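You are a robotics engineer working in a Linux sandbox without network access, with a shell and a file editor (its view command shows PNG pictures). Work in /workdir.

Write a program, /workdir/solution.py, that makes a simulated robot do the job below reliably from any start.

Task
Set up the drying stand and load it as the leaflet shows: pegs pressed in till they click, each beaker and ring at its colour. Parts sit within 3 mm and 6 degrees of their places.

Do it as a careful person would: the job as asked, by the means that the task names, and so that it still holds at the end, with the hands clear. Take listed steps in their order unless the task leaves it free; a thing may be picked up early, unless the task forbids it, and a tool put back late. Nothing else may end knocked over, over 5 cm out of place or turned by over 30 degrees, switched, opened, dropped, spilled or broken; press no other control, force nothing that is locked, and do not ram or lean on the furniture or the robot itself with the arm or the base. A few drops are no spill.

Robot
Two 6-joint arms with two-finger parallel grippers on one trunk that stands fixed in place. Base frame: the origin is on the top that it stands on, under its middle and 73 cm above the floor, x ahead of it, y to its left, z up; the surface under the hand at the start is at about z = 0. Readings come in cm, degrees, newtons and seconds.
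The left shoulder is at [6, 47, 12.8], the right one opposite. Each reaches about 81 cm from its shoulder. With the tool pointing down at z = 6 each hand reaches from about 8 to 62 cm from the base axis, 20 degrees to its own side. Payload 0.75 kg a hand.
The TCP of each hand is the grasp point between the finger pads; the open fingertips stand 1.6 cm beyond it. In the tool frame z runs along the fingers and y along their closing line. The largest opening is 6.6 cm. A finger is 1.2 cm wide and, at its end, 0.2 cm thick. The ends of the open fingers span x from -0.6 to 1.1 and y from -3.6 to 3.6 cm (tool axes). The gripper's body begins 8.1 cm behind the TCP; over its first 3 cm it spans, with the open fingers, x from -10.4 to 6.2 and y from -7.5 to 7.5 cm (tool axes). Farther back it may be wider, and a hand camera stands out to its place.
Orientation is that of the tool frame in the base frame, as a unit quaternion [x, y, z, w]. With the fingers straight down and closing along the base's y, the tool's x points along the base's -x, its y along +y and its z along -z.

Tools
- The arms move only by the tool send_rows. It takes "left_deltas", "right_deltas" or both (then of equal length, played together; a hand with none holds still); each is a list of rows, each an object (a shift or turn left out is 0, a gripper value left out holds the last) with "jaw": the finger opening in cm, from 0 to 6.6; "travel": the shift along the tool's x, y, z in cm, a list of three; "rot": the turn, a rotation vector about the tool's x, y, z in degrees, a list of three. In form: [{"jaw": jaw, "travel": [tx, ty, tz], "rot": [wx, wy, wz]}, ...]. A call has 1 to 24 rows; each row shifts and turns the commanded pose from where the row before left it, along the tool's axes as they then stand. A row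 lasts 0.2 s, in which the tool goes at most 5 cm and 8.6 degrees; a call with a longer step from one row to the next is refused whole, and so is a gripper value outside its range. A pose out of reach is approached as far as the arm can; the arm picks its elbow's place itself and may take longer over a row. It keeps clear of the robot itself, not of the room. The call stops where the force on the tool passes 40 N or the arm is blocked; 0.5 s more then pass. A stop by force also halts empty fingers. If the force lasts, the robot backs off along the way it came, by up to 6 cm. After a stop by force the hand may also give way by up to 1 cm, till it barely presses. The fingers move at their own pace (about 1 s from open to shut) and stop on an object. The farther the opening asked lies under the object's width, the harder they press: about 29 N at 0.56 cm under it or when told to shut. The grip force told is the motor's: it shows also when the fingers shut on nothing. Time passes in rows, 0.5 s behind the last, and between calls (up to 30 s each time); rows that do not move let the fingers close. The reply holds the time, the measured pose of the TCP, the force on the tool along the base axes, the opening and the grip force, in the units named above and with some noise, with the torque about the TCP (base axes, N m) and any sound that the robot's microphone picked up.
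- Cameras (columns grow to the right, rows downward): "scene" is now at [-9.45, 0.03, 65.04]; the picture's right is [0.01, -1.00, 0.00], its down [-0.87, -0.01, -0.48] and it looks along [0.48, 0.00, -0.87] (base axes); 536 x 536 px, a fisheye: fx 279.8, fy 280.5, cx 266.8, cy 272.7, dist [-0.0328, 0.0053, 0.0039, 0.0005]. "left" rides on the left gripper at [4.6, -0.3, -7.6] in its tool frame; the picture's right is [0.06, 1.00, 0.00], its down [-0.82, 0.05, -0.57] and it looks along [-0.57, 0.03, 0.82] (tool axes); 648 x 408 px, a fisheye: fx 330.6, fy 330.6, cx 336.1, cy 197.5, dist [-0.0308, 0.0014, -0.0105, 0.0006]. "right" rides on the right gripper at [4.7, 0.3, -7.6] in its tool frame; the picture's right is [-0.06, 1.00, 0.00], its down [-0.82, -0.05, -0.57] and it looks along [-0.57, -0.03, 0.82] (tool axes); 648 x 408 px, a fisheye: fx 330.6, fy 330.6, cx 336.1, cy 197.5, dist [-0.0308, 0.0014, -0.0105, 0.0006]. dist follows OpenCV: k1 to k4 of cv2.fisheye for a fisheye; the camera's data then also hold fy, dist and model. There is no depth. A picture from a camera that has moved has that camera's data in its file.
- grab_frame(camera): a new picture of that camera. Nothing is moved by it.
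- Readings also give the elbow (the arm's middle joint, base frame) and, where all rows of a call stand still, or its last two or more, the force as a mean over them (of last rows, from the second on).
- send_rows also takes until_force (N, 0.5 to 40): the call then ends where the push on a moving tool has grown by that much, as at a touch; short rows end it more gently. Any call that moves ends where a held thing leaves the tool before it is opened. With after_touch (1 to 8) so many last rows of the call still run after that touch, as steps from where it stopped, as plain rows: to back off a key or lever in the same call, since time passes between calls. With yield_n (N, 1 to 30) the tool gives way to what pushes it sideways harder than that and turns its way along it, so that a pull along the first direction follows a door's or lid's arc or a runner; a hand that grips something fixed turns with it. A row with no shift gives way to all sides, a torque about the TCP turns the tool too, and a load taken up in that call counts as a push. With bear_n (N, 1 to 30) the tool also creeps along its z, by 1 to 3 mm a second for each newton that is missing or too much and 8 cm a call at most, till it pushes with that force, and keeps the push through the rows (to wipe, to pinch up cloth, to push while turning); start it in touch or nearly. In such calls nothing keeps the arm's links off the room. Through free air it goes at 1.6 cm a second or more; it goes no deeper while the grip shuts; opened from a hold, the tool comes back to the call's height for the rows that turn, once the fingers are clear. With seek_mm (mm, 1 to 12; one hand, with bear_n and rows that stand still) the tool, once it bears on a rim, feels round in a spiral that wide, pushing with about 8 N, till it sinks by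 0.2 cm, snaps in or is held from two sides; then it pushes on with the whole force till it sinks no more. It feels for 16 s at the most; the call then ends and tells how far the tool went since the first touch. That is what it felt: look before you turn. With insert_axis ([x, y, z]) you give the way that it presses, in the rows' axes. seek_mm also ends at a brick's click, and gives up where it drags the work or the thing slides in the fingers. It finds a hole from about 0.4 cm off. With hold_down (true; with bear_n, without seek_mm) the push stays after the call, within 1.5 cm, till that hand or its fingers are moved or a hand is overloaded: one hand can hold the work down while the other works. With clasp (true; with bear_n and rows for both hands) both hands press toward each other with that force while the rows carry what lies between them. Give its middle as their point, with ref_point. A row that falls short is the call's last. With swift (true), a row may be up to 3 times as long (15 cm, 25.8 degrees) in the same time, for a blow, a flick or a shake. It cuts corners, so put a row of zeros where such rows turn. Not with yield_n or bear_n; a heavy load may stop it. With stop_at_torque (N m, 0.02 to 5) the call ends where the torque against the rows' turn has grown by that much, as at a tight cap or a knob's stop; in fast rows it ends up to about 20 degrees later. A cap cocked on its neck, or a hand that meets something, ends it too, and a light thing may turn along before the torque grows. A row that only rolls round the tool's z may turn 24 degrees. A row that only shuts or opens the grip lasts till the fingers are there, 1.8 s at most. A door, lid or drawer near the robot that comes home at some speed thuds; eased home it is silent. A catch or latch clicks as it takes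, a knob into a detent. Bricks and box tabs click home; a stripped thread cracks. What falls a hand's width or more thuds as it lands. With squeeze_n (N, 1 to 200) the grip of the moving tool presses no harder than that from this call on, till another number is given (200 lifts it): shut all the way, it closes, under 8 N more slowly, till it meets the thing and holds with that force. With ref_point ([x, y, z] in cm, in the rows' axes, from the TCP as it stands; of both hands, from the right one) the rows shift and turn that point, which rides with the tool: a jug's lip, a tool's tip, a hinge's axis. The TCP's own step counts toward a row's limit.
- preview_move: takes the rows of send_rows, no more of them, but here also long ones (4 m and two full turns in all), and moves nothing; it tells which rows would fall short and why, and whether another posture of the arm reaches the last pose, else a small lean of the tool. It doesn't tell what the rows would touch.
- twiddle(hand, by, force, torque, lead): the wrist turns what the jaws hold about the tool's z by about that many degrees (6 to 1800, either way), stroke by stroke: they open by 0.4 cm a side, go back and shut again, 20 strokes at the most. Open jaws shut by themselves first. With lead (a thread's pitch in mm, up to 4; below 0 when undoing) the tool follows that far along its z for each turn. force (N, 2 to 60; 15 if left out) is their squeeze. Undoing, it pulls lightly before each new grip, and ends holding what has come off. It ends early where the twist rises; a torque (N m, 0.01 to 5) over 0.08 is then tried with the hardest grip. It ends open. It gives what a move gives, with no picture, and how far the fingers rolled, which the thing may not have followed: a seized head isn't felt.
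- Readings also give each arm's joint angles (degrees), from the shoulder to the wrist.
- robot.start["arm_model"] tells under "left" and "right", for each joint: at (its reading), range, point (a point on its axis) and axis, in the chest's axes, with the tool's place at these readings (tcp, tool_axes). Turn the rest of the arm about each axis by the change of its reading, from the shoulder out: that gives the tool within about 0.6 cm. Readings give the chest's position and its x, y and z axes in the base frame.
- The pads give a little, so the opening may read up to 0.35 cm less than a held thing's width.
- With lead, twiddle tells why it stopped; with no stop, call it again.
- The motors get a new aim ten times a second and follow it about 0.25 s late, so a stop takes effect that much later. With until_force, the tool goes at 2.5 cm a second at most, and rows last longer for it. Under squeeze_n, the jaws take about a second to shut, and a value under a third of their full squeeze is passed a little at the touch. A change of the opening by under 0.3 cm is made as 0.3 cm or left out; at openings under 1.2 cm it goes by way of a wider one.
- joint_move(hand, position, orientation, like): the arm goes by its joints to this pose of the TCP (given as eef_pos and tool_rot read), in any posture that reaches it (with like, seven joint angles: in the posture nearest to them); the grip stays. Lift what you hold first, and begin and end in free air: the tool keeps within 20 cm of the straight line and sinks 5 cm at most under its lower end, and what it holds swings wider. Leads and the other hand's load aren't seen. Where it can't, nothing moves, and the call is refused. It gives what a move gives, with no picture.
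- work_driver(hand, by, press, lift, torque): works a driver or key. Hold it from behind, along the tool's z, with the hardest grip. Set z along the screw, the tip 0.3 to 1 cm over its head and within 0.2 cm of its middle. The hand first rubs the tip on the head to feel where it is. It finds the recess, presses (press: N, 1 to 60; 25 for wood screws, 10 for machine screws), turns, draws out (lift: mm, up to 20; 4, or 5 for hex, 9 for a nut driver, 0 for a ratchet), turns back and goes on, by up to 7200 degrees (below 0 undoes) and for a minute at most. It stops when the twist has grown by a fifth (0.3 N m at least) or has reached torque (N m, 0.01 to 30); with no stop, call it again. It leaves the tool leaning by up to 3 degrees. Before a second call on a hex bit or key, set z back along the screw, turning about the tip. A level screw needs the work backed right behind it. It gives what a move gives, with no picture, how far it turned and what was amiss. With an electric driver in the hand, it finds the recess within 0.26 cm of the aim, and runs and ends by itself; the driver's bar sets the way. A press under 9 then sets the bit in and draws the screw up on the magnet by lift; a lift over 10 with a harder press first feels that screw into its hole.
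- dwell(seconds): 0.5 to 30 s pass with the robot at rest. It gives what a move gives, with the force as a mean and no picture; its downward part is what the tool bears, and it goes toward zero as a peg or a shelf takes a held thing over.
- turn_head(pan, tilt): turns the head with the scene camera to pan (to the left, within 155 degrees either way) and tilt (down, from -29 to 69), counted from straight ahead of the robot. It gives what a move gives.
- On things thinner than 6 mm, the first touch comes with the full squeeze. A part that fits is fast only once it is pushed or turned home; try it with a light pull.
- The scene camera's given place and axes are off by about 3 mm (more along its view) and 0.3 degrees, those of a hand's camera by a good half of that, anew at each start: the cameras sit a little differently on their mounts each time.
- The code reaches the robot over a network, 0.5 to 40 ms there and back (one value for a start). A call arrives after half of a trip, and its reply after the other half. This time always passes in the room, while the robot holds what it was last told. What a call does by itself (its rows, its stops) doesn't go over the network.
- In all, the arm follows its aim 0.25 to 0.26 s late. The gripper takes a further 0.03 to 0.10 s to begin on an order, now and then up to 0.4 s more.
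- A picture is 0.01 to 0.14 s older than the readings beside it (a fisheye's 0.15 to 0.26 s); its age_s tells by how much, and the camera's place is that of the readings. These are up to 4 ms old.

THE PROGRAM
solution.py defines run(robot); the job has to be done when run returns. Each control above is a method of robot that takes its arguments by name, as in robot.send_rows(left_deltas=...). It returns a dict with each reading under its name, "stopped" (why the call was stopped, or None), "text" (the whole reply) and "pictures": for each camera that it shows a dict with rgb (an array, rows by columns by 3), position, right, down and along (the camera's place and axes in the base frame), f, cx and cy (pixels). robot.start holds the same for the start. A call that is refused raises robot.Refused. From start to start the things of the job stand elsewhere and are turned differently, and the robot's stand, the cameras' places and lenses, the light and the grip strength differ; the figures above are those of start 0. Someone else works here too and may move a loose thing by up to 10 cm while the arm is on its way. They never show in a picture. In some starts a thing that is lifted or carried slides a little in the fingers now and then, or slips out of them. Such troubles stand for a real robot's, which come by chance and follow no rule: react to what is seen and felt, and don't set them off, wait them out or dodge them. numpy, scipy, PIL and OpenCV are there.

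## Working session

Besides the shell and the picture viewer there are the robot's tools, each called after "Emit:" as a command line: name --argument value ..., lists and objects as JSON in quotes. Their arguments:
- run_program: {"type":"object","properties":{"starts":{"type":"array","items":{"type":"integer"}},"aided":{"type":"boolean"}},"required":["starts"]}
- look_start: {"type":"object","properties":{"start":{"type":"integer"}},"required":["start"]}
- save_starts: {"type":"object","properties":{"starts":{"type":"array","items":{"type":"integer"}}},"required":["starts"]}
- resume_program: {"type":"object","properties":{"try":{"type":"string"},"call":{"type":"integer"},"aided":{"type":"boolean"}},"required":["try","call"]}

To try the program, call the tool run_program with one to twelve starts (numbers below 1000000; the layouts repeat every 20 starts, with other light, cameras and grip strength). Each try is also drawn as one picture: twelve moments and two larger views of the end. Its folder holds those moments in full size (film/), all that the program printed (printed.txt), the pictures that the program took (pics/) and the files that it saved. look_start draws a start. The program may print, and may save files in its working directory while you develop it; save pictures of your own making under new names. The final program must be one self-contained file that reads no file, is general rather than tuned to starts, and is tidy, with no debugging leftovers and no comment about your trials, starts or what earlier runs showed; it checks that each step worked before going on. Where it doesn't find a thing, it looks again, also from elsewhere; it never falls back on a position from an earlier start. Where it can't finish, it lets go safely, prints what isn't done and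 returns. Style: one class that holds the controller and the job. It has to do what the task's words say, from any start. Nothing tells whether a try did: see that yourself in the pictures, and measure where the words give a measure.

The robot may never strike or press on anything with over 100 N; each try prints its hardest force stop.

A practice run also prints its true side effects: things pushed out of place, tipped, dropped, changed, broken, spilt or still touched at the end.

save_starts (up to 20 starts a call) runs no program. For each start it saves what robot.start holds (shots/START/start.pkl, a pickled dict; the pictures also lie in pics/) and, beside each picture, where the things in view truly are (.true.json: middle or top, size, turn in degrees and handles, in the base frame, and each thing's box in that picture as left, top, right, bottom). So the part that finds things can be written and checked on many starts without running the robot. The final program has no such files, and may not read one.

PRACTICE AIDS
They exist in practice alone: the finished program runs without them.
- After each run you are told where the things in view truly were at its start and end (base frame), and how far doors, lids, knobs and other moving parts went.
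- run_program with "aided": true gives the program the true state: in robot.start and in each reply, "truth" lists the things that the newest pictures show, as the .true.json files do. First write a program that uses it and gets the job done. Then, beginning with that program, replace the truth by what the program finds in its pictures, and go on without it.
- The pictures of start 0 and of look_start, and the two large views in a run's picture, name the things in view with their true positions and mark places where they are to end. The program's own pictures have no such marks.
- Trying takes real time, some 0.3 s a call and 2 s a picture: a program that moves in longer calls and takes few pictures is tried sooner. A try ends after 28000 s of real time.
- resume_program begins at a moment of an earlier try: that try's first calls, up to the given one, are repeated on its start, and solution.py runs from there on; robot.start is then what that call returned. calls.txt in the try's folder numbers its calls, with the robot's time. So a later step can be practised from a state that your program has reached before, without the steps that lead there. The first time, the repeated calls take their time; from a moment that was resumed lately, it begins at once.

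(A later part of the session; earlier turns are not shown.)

View /workdir/v/a.png

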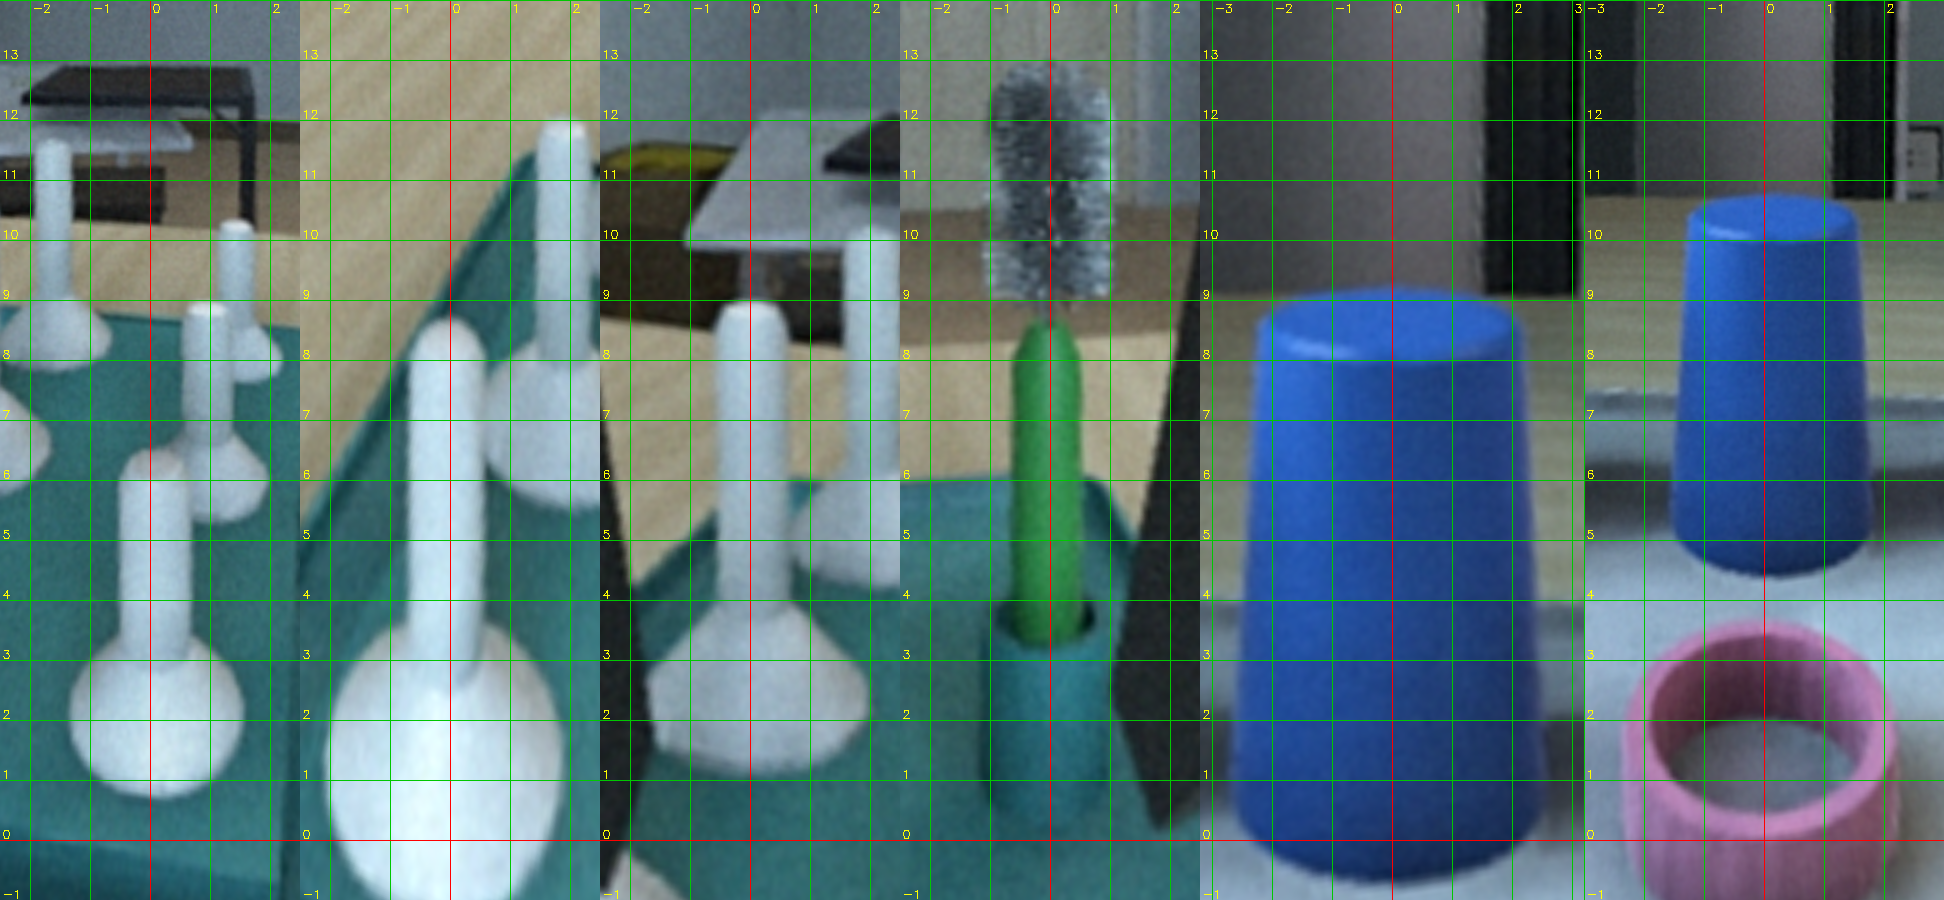

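```bash
cd /workdir && ls && cat base_lib.py devlog.py kin.py an.py && cat v/truth.txt | head -60
```

```text
an.py
base_lib.py
devlog.py
ed.py
exp2.py
kin.py
mont.py
pics
reach.py
runs
shots
solution.py
start0
t1.py
t2.py
t3.py
t4.py
t5.py
t6.py
t7.py
t8.py
v
import time, pickle
import numpy as np
import cv2
from scipy.spatial.transform import Rotation as Rot

DOWN = np.diag([-1.0, 1.0, -1.0])

def rz(d): return Rot.from_euler('z', d, degrees=True).as_matrix()
def ry(d): return Rot.from_euler('y', d, degrees=True).as_matrix()
def rx(d): return Rot.from_euler('x', d, degrees=True).as_matrix()

class Ctl:
    def __init__(s, robot):
        s.r = robot
        s.last = robot.start
        s.cmd = {h: s.pose(h) for h in ('left', 'right')}
        s.n = 0
    def pose(s, h):
        return np.array(s.last[h + '_eef_pos'], float), Rot.from_quat(s.last[h + '_tool_rot']).as_matrix()
    def rows(s, h, p, R, step=4.0, turn=8.0, jaw=None, frm=None):
        p0, R0 = frm or s.cmd[h]
        p = np.array(p, float)
        w = Rot.from_matrix(R0.T @ R).as_rotvec()
        n = max(1, int(np.ceil(max(np.linalg.norm(p - p0) / step, np.degrees(np.linalg.norm(w)) / turn))))
        out = []
        for i in range(n):
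            Ri = R0 @ Rot.from_rotvec(w * i / n).as_matrix()
            row = dict(travel=(Ri.T @ (p - p0) / n).tolist(), rot=np.degrees(w / n).tolist())
            if jaw is not None: row['jaw'] = jaw
            out.append(row)
        return out
    def move(s, h, p, R, step=4.0, turn=8.0, jaw=None, **kw):
        rows = s.rows(h, p, R, step, turn, jaw)
        for i in range(0, len(rows), 24):
            t = time.time()
            s.last = s.r.send_rows(**{h + '_deltas': rows[i:i + 24]}, **kw)
        s.cmd[h] = (np.array(p, float), R)
        q, Q = s.pose(h)
        print('move', h, np.round(p, 2), 'err', np.round(q - p, 2), np.round(Rot.from_matrix(Q @ R.T).as_rotvec(degrees=True), 2), 'F', s.last[h + '_ft_force'], s.last['stopped'], list(s.last.get('pictures', {})), round(time.time() - t, 2))
        return s.last
    def snap(s, cam, name):
        t = time.time()
        r = s.r.grab_frame(camera=cam)
        d = dict(r); d['pictures'] = {k: dict(v) for k, v in r['pictures'].items()}
        d['last'] = {k: v for k, v in s.last.items() if k != 'pictures'}
        pickle.dump(d, open(name + '.pkl', 'wb'))
        cv2.imwrite(name + '.png', r['pictures'][cam]['rgb'][:, :, ::-1])
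        print('snap', name, round(time.time() - t, 2))
        return r

class Logged:
    def __init__(s, robot):
        s._r = robot; s.start = robot.start; s.Refused = robot.Refused
        s._f = open('log.pkl', 'wb'); s._n = 0
        s._put('start', {}, robot.start)
    def _put(s, name, kw, r):
        import pickle
        d = {k: v for k, v in r.items() if k != 'pictures'}
        d['pictures'] = {c: {k: v for k, v in p.items() if k != 'rgb'} for c, p in r.get('pictures', {}).items()}
        pickle.dump((s._n, name, kw, d), s._f); s._f.flush()
    def __getattr__(s, name):
        f = getattr(s._r, name)
        def call(**kw):
            r = f(**kw); s._n += 1
            s._put(name, kw, r)
            return r
        return call
from an import *
class Arm:
    def __init__(s, m, chest=(0,0,12.8)):
        k=[0,1,3,4,5,6]
        s.at=np.radians(np.array(m['at'])[k]); s.pt=np.array(m['point'])[k]+chest; s.ax=np.array(m['axis'])[k]; s.ax/=np.linalg.norm(s.ax,axis=1)[:,None]
        s.p=np.array(m['tcp'])+chest; u,_,v=np.linalg.svd(np.array(m['tool_axes']).T); s.R=u@v
    def fk(s,q):
        R=np.eye(3); t=np.zeros(3); P=[];A=[]
        for i in range(6):
            P.append(R@s.pt[i]+t); A.append(R@s.ax[i])
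            Q=Rot.from_rotvec(s.ax[i]*(q[i]-s.at[i])).as_matrix()
            t=t+R@(s.pt[i]-Q@s.pt[i]); R=R@Q
        return R@s.p+t,R@s.R,np.array(P),np.array(A)
    def jac(s,q):
        p,R,P,A=s.fk(q); return np.vstack([np.cross(A,p-P).T,A.T])
    def ik(s,p,R,q):
        q=q.copy()
        for _ in range(6):
            a,B,_,_=s.fk(q); e=np.r_[p-a,Rot.from_matrix(R@B.T).as_rotvec()]
            q+=np.linalg.solve(s.jac(q),e)
        return q
def qof(last,h): return np.radians(np.array(last[h+'_joint angles'])[[0,1,3,4,5,6]])
import pickle, json, glob, os, numpy as np, cv2
from scipy.spatial.transform import Rotation as Rot
np.set_printoptions(precision=2, suppress=True, linewidth=170)
def loadlog(run):
    out=[]
    with open(f'{run}/log.pkl','rb') as f:
        while True:
            try: out.append(pickle.load(f))
            except EOFError: break
    return out
def frames(run):
    """(cam, picture dict, last readings, file) for each grab"""
    log=loadlog(run); files=sorted(glob.glob(f'{run}/pics/*.png'), key=lambda f:int(os.path.basename(f).split('_')[0])); files=[f for f in files if not os.path.basename(f).startswith('000')]
    out=[]; last=log[0][3]; k=0
    for n,name,kw,d in log[1:]:
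        if name=='grab_frame':
            cam=kw['camera']; p=dict(d['pictures'][cam])
            while not files[k].endswith(cam+'.png'): k+=1
            p['rgb']=cv2.imread(files[k])[:,:,::-1].copy(); out.append((cam,p,last,files[k],d.get('truth'))); k+=1
        elif 'left_eef_pos' in d: last=d
    return out
def camR(p):
    R=np.array([p['right'],p['down'],p['along']],float).T
    u,_,v=np.linalg.svd(R); return u@v
def proj(p,Pc):
    Pc=np.asarray(Pc,float); r=np.hypot(Pc[...,0],Pc[...,1]); th=np.arctan2(r,Pc[...,2]); k=p['dist']; t2=th*th
    d=th*(1+t2*(k[0]+t2*(k[1]+t2*(k[2]+t2*k[3]))))/np.maximum(r,1e-9)
    return np.stack([p['cx']+p['f']*d*Pc[...,0],p['cy']+p['fy']*d*Pc[...,1]],-1)
def ray(p,uv):
    uv=np.asarray(uv,float); x=(uv[...,0]-p['cx'])/p['f']; y=(uv[...,1]-p['cy'])/p['fy']; d=np.hypot(x,y); th=d.copy(); k=p['dist']
    for _ in range(12):
        t2=th*th; th=d/(1+t2*(k[0]+t2*(k[1]+t2*(k[2]+t2*k[3]))))
    s=np.sin(th)/np.maximum(d,1e-9)
    return np.stack([x*s,y*s,np.cos(th)],-1)
def rz(d): return Rot.from_euler('z', d, degrees=True).as_matrix()
def ry(d): return Rot.from_euler('y', d, degrees=True).as_matrix()
def rx(d): return Rot.from_euler('x', d, degrees=True).as_matrix()
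def tool(last,h): return np.array(last[h+'_eef_pos'],float),Rot.from_quat(last[h+'_tool_rot']).as_matrix()
0
    stone drying stand base [26.1, -1.3, 2.7] [29.4, 14.4, 5.4] 148.0 [0.0, 5.4] 
    pink beaker [37.1, 19.0, 4.6] [5.2, 5.2, 7.8] -90.0 [0.7, 8.5] 
    pink beaker ring [28.8, 26.7, 1.5] [4.5, 4.5, 1.6] -90.0 [0.7, 2.3] 
    yellow beaker [37.2, 34.2, 4.6] [5.2, 5.2, 7.8] -90.0 [0.7, 8.5] 
    yellow beaker ring [28.7, 19.5, 1.5] [4.5, 4.5, 1.6] -90.0 [0.7, 2.3] 
    blue beaker [37.2, 26.6, 4.6] [5.2, 5.2, 7.8] -90.0 [0.7, 8.5] 
    blue beaker ring [28.8, 33.9, 1.5] [4.5, 4.5, 1.6] -90.0 [0.7, 2.3] 
    small green brush [25.6, -28.2, 6.8] [2.1, 2.1, 12.2] -90.0 [0.7, 12.9] 
    long drying peg [38.6, -21.6, 4.8] [3.8, 3.8, 7.9] -90.0 [0.9, 8.8] 
    short drying peg [32.6, -21.7, 3.6] [2.9, 2.9, 5.5] -90.0 [0.9, 6.4] 
    long drying peg [38.6, -28.1, 4.8] [3.8, 3.8, 7.9] -90.0 [0.9, 8.8] 
    short drying peg [32.6, -28.2, 3.6] [2.9, 2.9, 5.5] -90.0 [0.9, 6.4] 
    long drying peg [38.6, -34.6, 4.8] [3.8, 3.8, 7.9] -90.0 [0.9, 8.8] 
    short drying peg [32.6, -34.7, 3.6] [2.9, 2.9, 5.5] -90.0 [0.9, 6.4] 
    white beaker tray [33.0, 26.7, 0.7] [23.0, 19.0, 1.4] -90.0 [0.0, 1.5] 
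    teal peg tray [32.6, -28.2, 1.7] [21.0, 21.0, 3.4] -90.0 [0.0, 3.5] 
1
    stone drying stand base [30.5, 1.2, 2.7] [29.4, 14.4, 5.4] -25.0 [0.0, 5.4] 
    pink beaker [37.4, 20.2, 4.6] [5.2, 5.2, 7.8] -90.0 [0.7, 8.5] 
    pink beaker ring [28.9, 27.7, 1.5] [4.5, 4.5, 1.6] -90.0 [0.7, 2.3] 
    yellow beaker [37.3, 35.4, 4.6] [5.2, 5.2, 7.8] -90.0 [0.7, 8.5] 
    yellow beaker ring [28.9, 20.5, 1.5] [4.5, 4.5, 1.6] -90.0 [0.7, 2.3] 
    blue beaker [37.3, 27.8, 4.6] [5.2, 5.2, 7.8] -90.0 [0.7, 8.5] 
    blue beaker ring [28.9, 34.9, 1.5] [4.5, 4.5, 1.6] -90.0 [0.7, 2.3] 
    small green brush [25.5, -28.5, 6.8] [2.1, 2.1, 12.2] -86.0 [0.7, 12.9] 
    long drying peg [38.1, -21.1, 4.8] [3.8, 3.8, 7.9] -86.0 [0.9, 8.8] 
    short drying peg [32.1, -21.6, 3.6] [2.9, 2.9, 5.5] -86.0 [0.9, 6.4] 
    long drying peg [38.5, -27.6, 4.8] [3.8, 3.8, 7.9] -86.0 [0.9, 8.8] 
    short drying peg [32.5, -28.0, 3.6] [2.9, 2.9, 5.5] -86.0 [0.9, 6.4] 
    long drying peg [39.0, -34.1, 4.8] [3.8, 3.8, 7.9] -86.0 [0.9, 8.8] 
    short drying peg [33.0, -34.5, 3.6] [2.9, 2.9, 5.5] -86.0 [0.9, 6.4] 
    white beaker tray [33.1, 27.7, 0.7] [23.0, 19.0, 1.4] -90.0 [0.0, 1.5] 
    teal peg tray [32.5, -28.0, 1.7] [21.0, 21.0, 3.4] -86.0 [0.0, 3.5] 
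2
    stone drying stand base [35.6, 0.2, 2.7] [29.4, 14.4, 5.4] 85.0 [0.0, 5.4] 
    pink beaker [37.2, 21.9, 4.6] [5.2, 5.2, 7.8] -90.0 [0.7, 8.5] 
    pink beaker ring [28.8, 29.5, 1.5] [4.5, 4.5, 1.6] -90.0 [0.7, 2.3] 
    yellow beaker [37.2, 37.1, 4.6] [5.2, 5.2, 7.8] -90.0 [0.7, 8.5] 
    yellow beaker ring [28.8, 22.3, 1.5] [4.5, 4.5, 1.6] -90.0 [0.7, 2.3] 
    blue beaker [37.2, 29.5, 4.6] [5.2, 5.2, 7.8] -90.0 [0.7, 8.5] 
    blue beaker ring [28.8, 36.7, 1.5] [4.5, 4.5, 1.6] -90.0 [0.7, 2.3] 
    small green brush [24.6, -27.2, 6.8] [2.1, 2.1, 12.2] -92.0 [0.7, 12.9] 
    long drying peg [37.8, -21.2, 4.8] [3.8, 3.8, 7.9] -92.0 [0.9, 8.8] 
    short drying peg [31.8, -21.0, 3.6] [2.9, 2.9, 5.5] -92.0 [0.9, 6.4] 
    long drying peg [37.6, -27.7, 4.8] [3.8, 3.8, 7.9] -92.0 [0.9, 8.8] 
    short drying peg [31.6, -27.5, 3.6] [2.9, 2.9, 5.5] -92.0 [0.9, 6.4] 
    long drying peg [37.3, -34.2, 4.8] [3.8, 3.8, 7.9] -92.0 [0.9, 8.8] 
    short drying peg [31.3, -34.0, 3.6] [2.9, 2.9, 5.5] -92.0 [0.9, 6.4] 
    teal peg tray [31.6, -27.5, 1.7] [21.0, 21.0, 3.4] -92.0 [0.0, 3.5] 
    white beaker tray [33.0, 29.5, 0.7] [23.0, 19.0, 1.4] -90.0 [0.0, 1.5] 
3
    stone drying stand base [28.9, 2.8, 2.7] [29.4, 14.4, 5.4] 164.0 [0.0, 5.4] 
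    pink beaker [37.2, 22.5, 4.6] [5.2, 5.2, 7.8] -94.0 [0.7, 8.5] 
    pink beaker ring [29.3, 30.6, 1.5] [4.5, 4.5, 1.6] -94.0 [0.7, 2.3] 
    yellow beaker [38.1, 37.7, 4.6] [5.2, 5.2, 7.8] -94.0 [0.7, 8.5] 
    yellow beaker ring [28.8, 23.5, 1.5] [4.5, 4.5, 1.6] -94.0 [0.7, 2.3] 
    blue beaker [37.7, 30.1, 4.6] [5.2, 5.2, 7.8] -94.0 [0.7, 8.5] 
    blue beaker ring [29.7, 37.8, 1.5] [4.5, 4.5, 1.6] -94.0 [0.7, 2.3] 
    small green brush [26.4, -28.3, 6.8] [2.1, 2.1, 12.2] -81.0 [0.7, 12.9] 
```

```bash
cd /workdir && cat ed.py t6.py t7.py mont.py exp2.py
```

```text
from kin import *
W=dict(hole=(-.33,-.34,-.33),pink=(.8,-1,.2),yellow=(.5,.5,-1),blue=(-.8,-.2,1),slab=(-1,0,1),white=(.33,.34,.33))
def edges(img,uv,n,w,reach):
    s=np.arange(-reach-2,reach+2.01,0.5); t=np.c_[-n[:,1],n[:,0]]
    prof=0
    for k in (-1,0,1):
        m=(uv[:,None]+s[None,:,None]*n[:,None]+k*t[:,None]).astype(np.float32)
        prof=prof+cv2.remap(img,m[...,0],m[...,1],cv2.INTER_LINEAR,borderMode=cv2.BORDER_REPLICATE)/3
    f=(prof/(prof.mean(1,keepdims=True)+12)*w[:,None]).sum(2)
    g=(f[:,:-6]+f[:,1:-5]+f[:,2:-4]-f[:,4:-2]-f[:,5:-1]-f[:,6:])/3; s=s[3:-3]
    k=np.argmax((g*np.exp(-.5*(s/(reach+1))**2))[:,1:-1],1)+1; i=np.arange(len(k))
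    a,b,c=g[i,k-1],g[i,k],g[i,k+1]
    d=np.clip(.5*(a-c)/np.minimum(a-2*b+c,-1e-6),-1,1)
    return s[k]+.5*d,b
def circle(c,r,n):
    a=np.arange(n)*2*np.pi/n; d=np.c_[np.cos(a),np.sin(a),0*a]
    return np.array(c)+r*d,d
def line(a,b,n,out):
    t=(np.arange(n)+.5)/n; return np.array(a)+t[:,None]*(np.array(b)-np.array(a,float)),np.tile(np.array(out,float),(n,1))
G0=dict(x0=-10.1,x1=-2.4,x2=5.3,ya=3.6,yb=-3.6,rh=.5,sw=.65,sl=3.0,H=1.8,cx=11.5,cy=0,cr=1.1,ci=.75,ct=5.4,L=14.7,Wd=7.2)
def model(g):
    P=[];D=[];K=[]
    def add(pd,k): P.append(pd[0]);D.append(pd[1]);K.extend([k]*len(pd[0]))
    H=g['H']
    for i,col in enumerate(('pink','yellow','blue')):
        x=g['x%d'%i]
        for y in (g['ya'],g['yb']):
            p,d=circle((x,y,H),g['rh'],16); m=d[:,1]*np.sign(y)>-.8; add((p[m],d[m]),'hole')
        for s in (-1,1): add(line((x+s*g['sw'],-2.7,H),(x+s*g['sw'],2.7,H),10,(s,0,0)),col)
    for s in (-1,1):
        add(line((s*g['L'],-6.5,H),(s*g['L'],6.5,H),10,(s,0,0)),'slab'); add(line((-14,s*g['Wd'],H),(14,s*g['Wd'],H),20,(0,s,0)),'slab')
        add(line((s*g['L'],-6.5,0),(s*g['L'],6.5,0),10,(s,0,0)),'foot'); add(line((-14,s*g['Wd'],0),(14,s*g['Wd'],0),20,(0,s,0)),'foot')
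    add(circle((g['cx'],g['cy'],g['ct']),g['ci'],20),'bore')
    return np.vstack(P),np.vstack(D),np.array(K)
W['foot']=W['slab']; W['bore']=W['hole']
from ed import *
from scipy.optimize import least_squares
import sys
use=sys.argv[1]
data=pickle.load(open('v/edges.pkl','rb'))
keys=list(G0); g0=np.array([G0[k] for k in keys])
P0,D,K=model(G0)
dP=[]
for k in keys:
    g=dict(G0); g[k]+=1; dP.append(model(g)[0]-P0)
dP=np.array(dP)
fr=[]
for ri,(run,(o,T,am)) in enumerate(data.items()):
    for e in o:
        h=e['cam']; arm=Arm(am[h]); q=qof(e['last'],h); tp,tR=tool(e['last'],h); q=arm.ik(tp,tR,q); a,B,Pj,A=arm.fk(q); J=arm.jac(q)
        com=[(Pj[1]+Pj[2])/2,(Pj[2]+Pj[4])/2,Pj[4]+(a-Pj[4])*.5]
        g=np.array([sum(np.cross(c-Pj[j],[0,0,-1])@A[j] for c in com[{1:0,2:1,3:2,4:2}[j]:]) for j in (1,2,3,4)])/50
        R=camR(e['p']); c=np.array(e['p']['position'])
        fr.append(dict(e,ri=ri,ai=ri*2+(h=='left'),T=T,J=J,g=g,tp=tp,tR=tR,R=R,c=c,Pj=Pj,A=A,q=q))
NA=22
def campose(e,x):
    dq=x[:6].copy()
    if 'g' in use: dq[1:5]+=x[15:19]*e['g']
    R=np.eye(3); t=np.zeros(3)
    Q=Rot.from_rotvec(e['A']*np.radians(dq)[:,None]).as_matrix()
    for i in range(6): t=t+R@(e['Pj'][i]-Q[i]@e['Pj'][i]); R=R@Q[i]
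    c=e['c']+(e['tR']@x[6:9] if 't' in use else 0); c=R@c+t; Rc=R@e['R']
    if 'm' in use: Rc=Rc@Rot.from_rotvec(np.radians(x[9:12])).as_matrix()
    if 'b' in use: c=c+x[12:15]
    if 'r' in use:
        Q=Rot.from_rotvec(np.radians(np.r_[x[19:21],0])).as_matrix(); c=e['Pj'][0]+Q@(c-e['Pj'][0]); Rc=Q@Rc
    return c,Rc
sig=np.r_[[4]*6,[.2]*3,[.2]*3,[.5]*3,[1]*4,[.5]*3]
def fres(e,x):
    gx=x[:len(keys)]; P=P0+np.tensordot(gx,dP,1)
    s=x[len(keys)+3*e['ri']:][:3]; a=x[len(keys)+6+NA*e['ai']:][:NA]
    m=e['ok']&(K!='foot')
    Wp=P[m]@rz(e['T']['yaw']+s[2]).T+np.r_[e['T']['centre'][:2]+s[:2],0]
    c,R=campose(e,a)
    return ((proj(e['p'],(Wp-c)@R)-e['tg'][m])*e['n'][m]).sum(1)
N=len(keys)+6+4*NA
pri=np.r_[[.01 if k in('ct',) else 1 for k in keys],[.03,.03,.3]*2,np.tile(sig,4)]
x=np.zeros(N)
for it in range(9):
    Hs=np.diag(1/pri**2); b=-x/pri**2; rs=[]
    for e in fr:
        r=fres(e,x); idx=list(range(len(keys)))+list(len(keys)+3*e['ri']+np.arange(3))+list(len(keys)+6+NA*e['ai']+np.arange(NA))
        J=np.zeros((len(r),N))
        for i in idx:
            y=x.copy(); y[i]+=1e-4; J[:,i]=(fres(e,y)-r)/1e-4
        sc=max(.6,30/3**it); w=1/(1+(r/sc)**2)/1.5**2
        Hs+=J.T@(J*w[:,None]); b-=J.T@(w*r); rs.append(r)
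    x+=np.linalg.solve(Hs,b)
r=np.concatenate(rs); print(use,'mad',1.48*np.median(np.abs(r)))
print({k:round(float(v),3) for k,v in zip(keys,g0+x[:len(keys)])})
print(x[len(keys):][:6])
for a in x[len(keys)+6:].reshape(4,NA): print('dq',a[:6],'t',a[6:9],'m',a[9:12],'b',a[12:15],'g',a[15:19],'r',a[19:21])
# per-frame residual pose at the tcp
E=[]
for e in fr:
    a=x[len(keys)+6+NA*e['ai']:][:NA]; c,R=campose(e,a); s=x[len(keys)+3*e['ri']:][:3]; P=P0+np.tensordot(x[:len(keys)],dP,1); m=e['ok']&(K!='foot')
    Wp=P[m]@rz(e['T']['yaw']+s[2]).T+np.r_[e['T']['centre'][:2]+s[:2],0]
    f=lambda d:((proj(e['p'],(Wp+d-c)@R)-e['tg'][m])*e['n'][m]).sum(1)
    z=least_squares(f,np.zeros(3),loss='cauchy',f_scale=.5); E.append(np.r_[z.x*10,1.48*np.median(abs(z.fun))])
E=np.array(E); print('frame shift mm std',E[:,:3].std(0),'max',abs(E[:,:3]).max(0),'mad after',E[:,3].mean())
pickle.dump((x,keys,[(e['f'],campose(e,x[len(keys)+6+NA*e['ai']:][:NA])) for e in fr]),open('v/fit_%s.pkl'%use,'wb'))
from ed import *
x,keys,poses=pickle.load(open('v/fit_tmgbr.pkl','rb'))
cal=x[len(keys)+6:].reshape(4,22)
def grid(im,ex,ey,sc):
    for a in range(int(np.ceil(min(ex))),int(max(ex))+1):
        u=int(abs(a-ex[0])*sc); cv2.line(im,(u,0),(u,im.shape[0]),(0,200,0) if a else (0,0,255),1); cv2.putText(im,str(a),(u+2,12),0,.4,(0,255,255),1)
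    for a in range(int(np.ceil(min(ey))),int(max(ey))+1):
        u=int(abs(a-ey[0])*sc); cv2.line(im,(0,u),(im.shape[1],u),(0,200,0) if a else (0,0,255),1); cv2.putText(im,str(a),(2,u-2),0,.4,(0,255,255),1)
    return im
def gam(im): return (255*(im/255.)**.6).astype(np.uint8)
def truetool(run,ri,h,last):
    am=loadlog(run)[0][3]['arm_model']; arm=Arm(am[h]); a=cal[ri*2+(h=='left')]; q=arm.ik(*tool(last,h),qof(last,h))
    p,R,_,_=arm.fk(q+np.radians(a[:6])); return p+a[12:15],R
if __name__=='__main__':
  tiles=[]
  for ri,run in enumerate(('runs/003_start0','runs/003_start12')):
    fr=frames(run)
    for h in ('right','left'):
        cam,p,last,f,_=[e for e in fr if e[0]==h][1]; a=cal[ri*2+(h=='left')]
        tp,tR=tool(last,h); c=tR.T@(p['position']-tp)+a[6:9]; R=tR.T@camR(p)@Rot.from_rotvec(np.radians(a[9:12])).as_matrix()
        for sg in (-1,1):
            X,Z=np.meshgrid(np.arange(-2.5,3.5,.025),np.arange(-7,3,.025))
            uv=proj(p,(np.stack([X,X*0+sg*3.3,Z],-1)-c)@R).astype(np.float32)
            tiles.append(grid(gam(cv2.remap(p['rgb'][:,:,::-1].copy(),uv[...,0],uv[...,1],cv2.INTER_CUBIC)),(-2.5,3.5),(-7,3),40))
  top=np.hstack(tiles)
  run='runs/003_start0'; fr=frames(run); t2=[]
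  for e,plane in ((fr[-7],'y'),(fr[-5],'x'),(fr[-2],'y')):
    cam,p,last,f,_=e; a=cal[1]; tp,tR=tool(last,'left'); c=tR.T@(p['position']-tp)+a[6:9]; R=tR.T@camR(p)
    lp,lR=truetool(run,0,'left',last); c=lp+lR@c; R=lR@R
    rp,rR=truetool(run,0,'right',last)
    X,Z=np.meshgrid(np.arange(-12,12,1/26.667),np.arange(-19,4,1/26.667))
    Pn=np.stack([X*0,X,Z],-1) if plane=='y' else np.stack([X,X*0,Z],-1)
    uv=proj(p,(Pn@rR.T+rp-c)@R).astype(np.float32)
    t2.append(grid(gam(cv2.remap(p['rgb'][:,:,::-1].copy(),uv[...,0],uv[...,1],cv2.INTER_CUBIC)),(-12,12),(-19,4),26.667)[:,:640])
  cv2.imwrite('v/a.png',np.vstack([top,np.hstack(t2)]))
import sys, cv2, numpy as np
def mont(files, out, cols=3, scale=1.0, rot=True, labels=None):
    ims=[]
    for i,f in enumerate(files):
        im=cv2.imread(f) if isinstance(f,str) else f
        if rot and im.shape[:2]==(408,648): im=cv2.rotate(im,cv2.ROTATE_180)
        if scale!=1: im=cv2.resize(im,None,fx=scale,fy=scale,interpolation=cv2.INTER_CUBIC if scale>1 else cv2.INTER_AREA)
        im=im.copy()
        lab = labels[i] if labels else (f.split('/')[-1][:-4] if isinstance(f,str) else str(i))
        cv2.putText(im,lab,(5,20),0,0.6,(0,255,255),2)
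        ims.append(im)
    H=max(i.shape[0] for i in ims); W=max(i.shape[1] for i in ims)
    ims=[cv2.copyMakeBorder(i,0,H-i.shape[0],0,W-i.shape[1],0) for i in ims]
    while len(ims)%cols: ims.append(ims[0]*0)
    cv2.imwrite(out,np.vstack([np.hstack(ims[i:i+cols]) for i in range(0,len(ims),cols)]))
if __name__=='__main__':
    mont(sys.argv[3:],'v/a.png',int(sys.argv[1]),float(sys.argv[2]))

class Arm:
    def __init__(s, m, chest=(0,0,12.8)):
        k=[0,1,3,4,5,6]
        s.at=np.radians(np.array(m['at'])[k]); s.pt=np.array(m['point'])[k]+chest; s.ax=np.array(m['axis'])[k]; s.ax/=np.linalg.norm(s.ax,axis=1)[:,None]
        s.p=np.array(m['tcp'])+chest; u,_,v=np.linalg.svd(np.array(m['tool_axes']).T); s.R=u@v
    def fk(s,q):
        R=np.eye(3); t=np.zeros(3); P=[];A=[]
        for i in range(6):
            P.append(R@s.pt[i]+t); A.append(R@s.ax[i])
            Q=Rot.from_rotvec(s.ax[i]*(q[i]-s.at[i])).as_matrix()
            t=t+R@(s.pt[i]-Q@s.pt[i]); R=R@Q
        return R@s.p+t,R@s.R,np.array(P),np.array(A)
    def jac(s,q):
        p,R,P,A=s.fk(q); return np.vstack([np.cross(A,p-P).T,A.T])
    def ik(s,p,R,q):
        q=q.copy()
        for _ in range(6):
            a,B,_,_=s.fk(q); e=np.r_[p-a,Rot.from_matrix(R@B.T).as_rotvec()]
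            q+=np.linalg.solve(s.jac(q),e)
        return q

def run(robot):
    np.set_printoptions(precision=2, suppress=True, linewidth=170)
    robot = Logged(robot)
    c = Ctl(robot); h='right'
    arm=Arm(robot.start['arm_model'][h])
    def qm(): return arm.ik(*c.pose(h),np.radians(np.array(c.last[h+'_joint angles'])[[0,1,3,4,5,6]]))
    c.move('left', [25, 32, 28], DOWN)
    c.move(h,[30,0,12],rz(60)@ry(-10)@DOWN)
    for i in range(4):
        print(np.degrees(qm()), c.pose(h)[0]); c.last=robot.dwell(seconds=.5)
    q0=arm.ik(*c.cmd[h],qm())
    for j,amp in ((1,.3),(2,.3),(0,.15),(4,.2),(3,.2),(5,.3)):
        print('joint',j)
        for k in [1,2,3,4,5,4,3,2,1,0,-1,-2,-3,-4,-5,-4,-3,-2,-1,0]:
            q=q0.copy(); q[j]+=np.radians(k*amp)
            p,R=arm.fk(q)[:2]
            rows=c.rows(h,p,R); c.cmd[h]=(p,R)
            c.last=robot.send_rows(right_deltas=rows); a=np.degrees(qm()-q0)
            c.last=robot.dwell(seconds=.5); b=np.degrees(qm()-q0)
            print('%5.2f'%(k*amp),'%5.2f'%a[j],b,c.last['right_ft_force'],c.last['right_moment'])
```

View /workdir/start0/pics/000_scene.png

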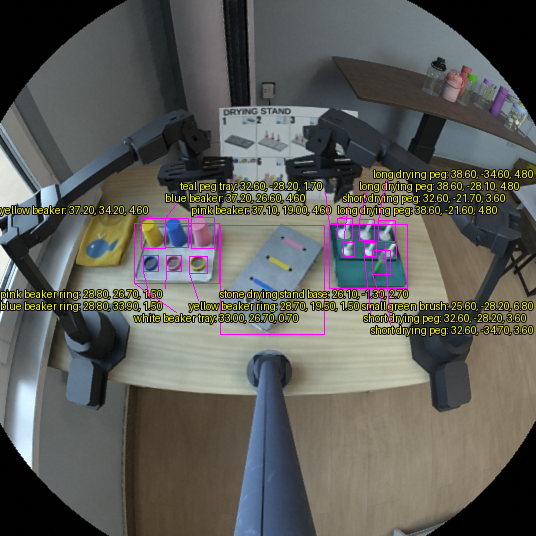

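```bash
cd /workdir && ls runs runs/002*/ runs/002*/pics runs/003_start0/pics | head -120; grep -A1 -E '^[0-9]+$' v/truth.txt | grep -v '^--' | paste - - | awk '{$1=$1};1'
```

```text
runs:
002_start0
003_start0
003_start12
004_start0

runs/002_start0/:
base0.pkl
base0.png
base1.pkl
base1.png
calls.txt
cup0.pkl
cup0.png
cup1.pkl
cup1.png
film
film.png
leaf0.pkl
leaf0.png
leaf1.pkl
leaf1.png
leaf2.pkl
leaf2.png
leaf3.pkl
leaf3.png
leaf4.pkl
leaf4.png
leaf5.pkl
leaf5.png
peg0.pkl
peg0.png
peg1.pkl
peg1.png
peg2.pkl
peg2.png
pics
printed.txt
scene0.pkl
scene0.png
solution.py

runs/002_start0/pics:
000_left.json
000_left.png
000_right.json
000_right.png
000_scene.json
000_scene.png
004_scene.json
004_scene.png
006_right.json
006_right.png
008_right.json
008_right.png
010_right.json
010_right.png
013_right.json
013_right.png
015_right.json
015_right.png
017_right.json
017_right.png
019_right.json
019_right.png
022_right.json
022_right.png
025_right.json
025_right.png
028_right.json
028_right.png
030_right.json
030_right.png
032_left.json
032_left.png
034_left.json
034_left.png

runs/003_start0/pics:
000_left.json
000_left.png
000_right.json
000_right.png
000_scene.json
000_scene.png
004_scene.json
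004_scene.png
007_right.json
007_right.png
011_right.json
011_right.png
014_right.json
014_right.png
018_right.json
018_right.png
021_right.json
021_right.png
025_right.json
025_right.png
029_right.json
029_right.png
032_right.json
032_right.png
036_right.json
036_right.png
040_right.json
040_right.png
043_right.json
043_right.png
047_right.json
047_right.png
051_right.json
051_right.png
055_right.json
055_right.png
059_right.json
059_right.png
062_right.json
062_right.png
066_right.json
0 stone drying stand base [26.1, -1.3, 2.7] [29.4, 14.4, 5.4] 148.0 [0.0, 5.4]
1 stone drying stand base [30.5, 1.2, 2.7] [29.4, 14.4, 5.4] -25.0 [0.0, 5.4]
2 stone drying stand base [35.6, 0.2, 2.7] [29.4, 14.4, 5.4] 85.0 [0.0, 5.4]
3 stone drying stand base [28.9, 2.8, 2.7] [29.4, 14.4, 5.4] 164.0 [0.0, 5.4]
4 stone drying stand base [31.3, -0.7, 2.7] [29.4, 14.4, 5.4] -149.0 [0.0, 5.4]
5 stone drying stand base [34.8, -4.5, 2.7] [29.4, 14.4, 5.4] -174.0 [0.0, 5.4]
6 stone drying stand base [29.8, -1.0, 2.7] [29.4, 14.4, 5.4] 35.0 [0.0, 5.4]
7 stone drying stand base [30.1, -1.4, 2.7] [29.4, 14.4, 5.4] 143.0 [0.0, 5.4]
8 stone drying stand base [31.3, 4.6, 2.7] [29.4, 14.4, 5.4] 165.0 [0.0, 5.4]
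9 stone drying stand base [31.3, -3.4, 2.7] [29.4, 14.4, 5.4] -14.0 [0.0, 5.4]
10 stone drying stand base [38.0, 0.5, 2.7] [29.4, 14.4, 5.4] 85.0 [0.0, 5.4]
11 stone drying stand base [31.7, -3.3, 2.7] [29.4, 14.4, 5.4] -171.0 [0.0, 5.4]
12 stone drying stand base [27.6, 0.9, 2.7] [29.4, 14.4, 5.4] -159.0 [0.0, 5.4]
13 stone drying stand base [28.8, -2.6, 2.7] [29.4, 14.4, 5.4] -161.0 [0.0, 5.4]
14 stone drying stand base [26.1, 2.3, 2.7] [29.4, 14.4, 5.4] 30.0 [0.0, 5.4]
15 stone drying stand base [33.0, -0.4, 2.7] [29.4, 14.4, 5.4] -156.0 [0.0, 5.4]
16 stone drying stand base [30.8, -3.4, 2.7] [29.4, 14.4, 5.4] -6.0 [0.0, 5.4]
17 stone drying stand base [29.3, 3.2, 2.7] [29.4, 14.4, 5.4] -27.0 [0.0, 5.4]
18 stone drying stand base [27.7, 0.0, 2.7] [29.4, 14.4, 5.4] -30.0 [0.0, 5.4]
19 stone drying stand base [33.8, -1.1, 2.7] [29.4, 14.4, 5.4] 24.0 [0.0, 5.4]
```

```bash
cd /workdir && python3 mont.py 3 1 runs/002_start0/leaf[0-5].png runs/002_start0/peg[0-2].png runs/002_start0/cup[01].png runs/002_start0/base0.png
```

```text
(no output)
```

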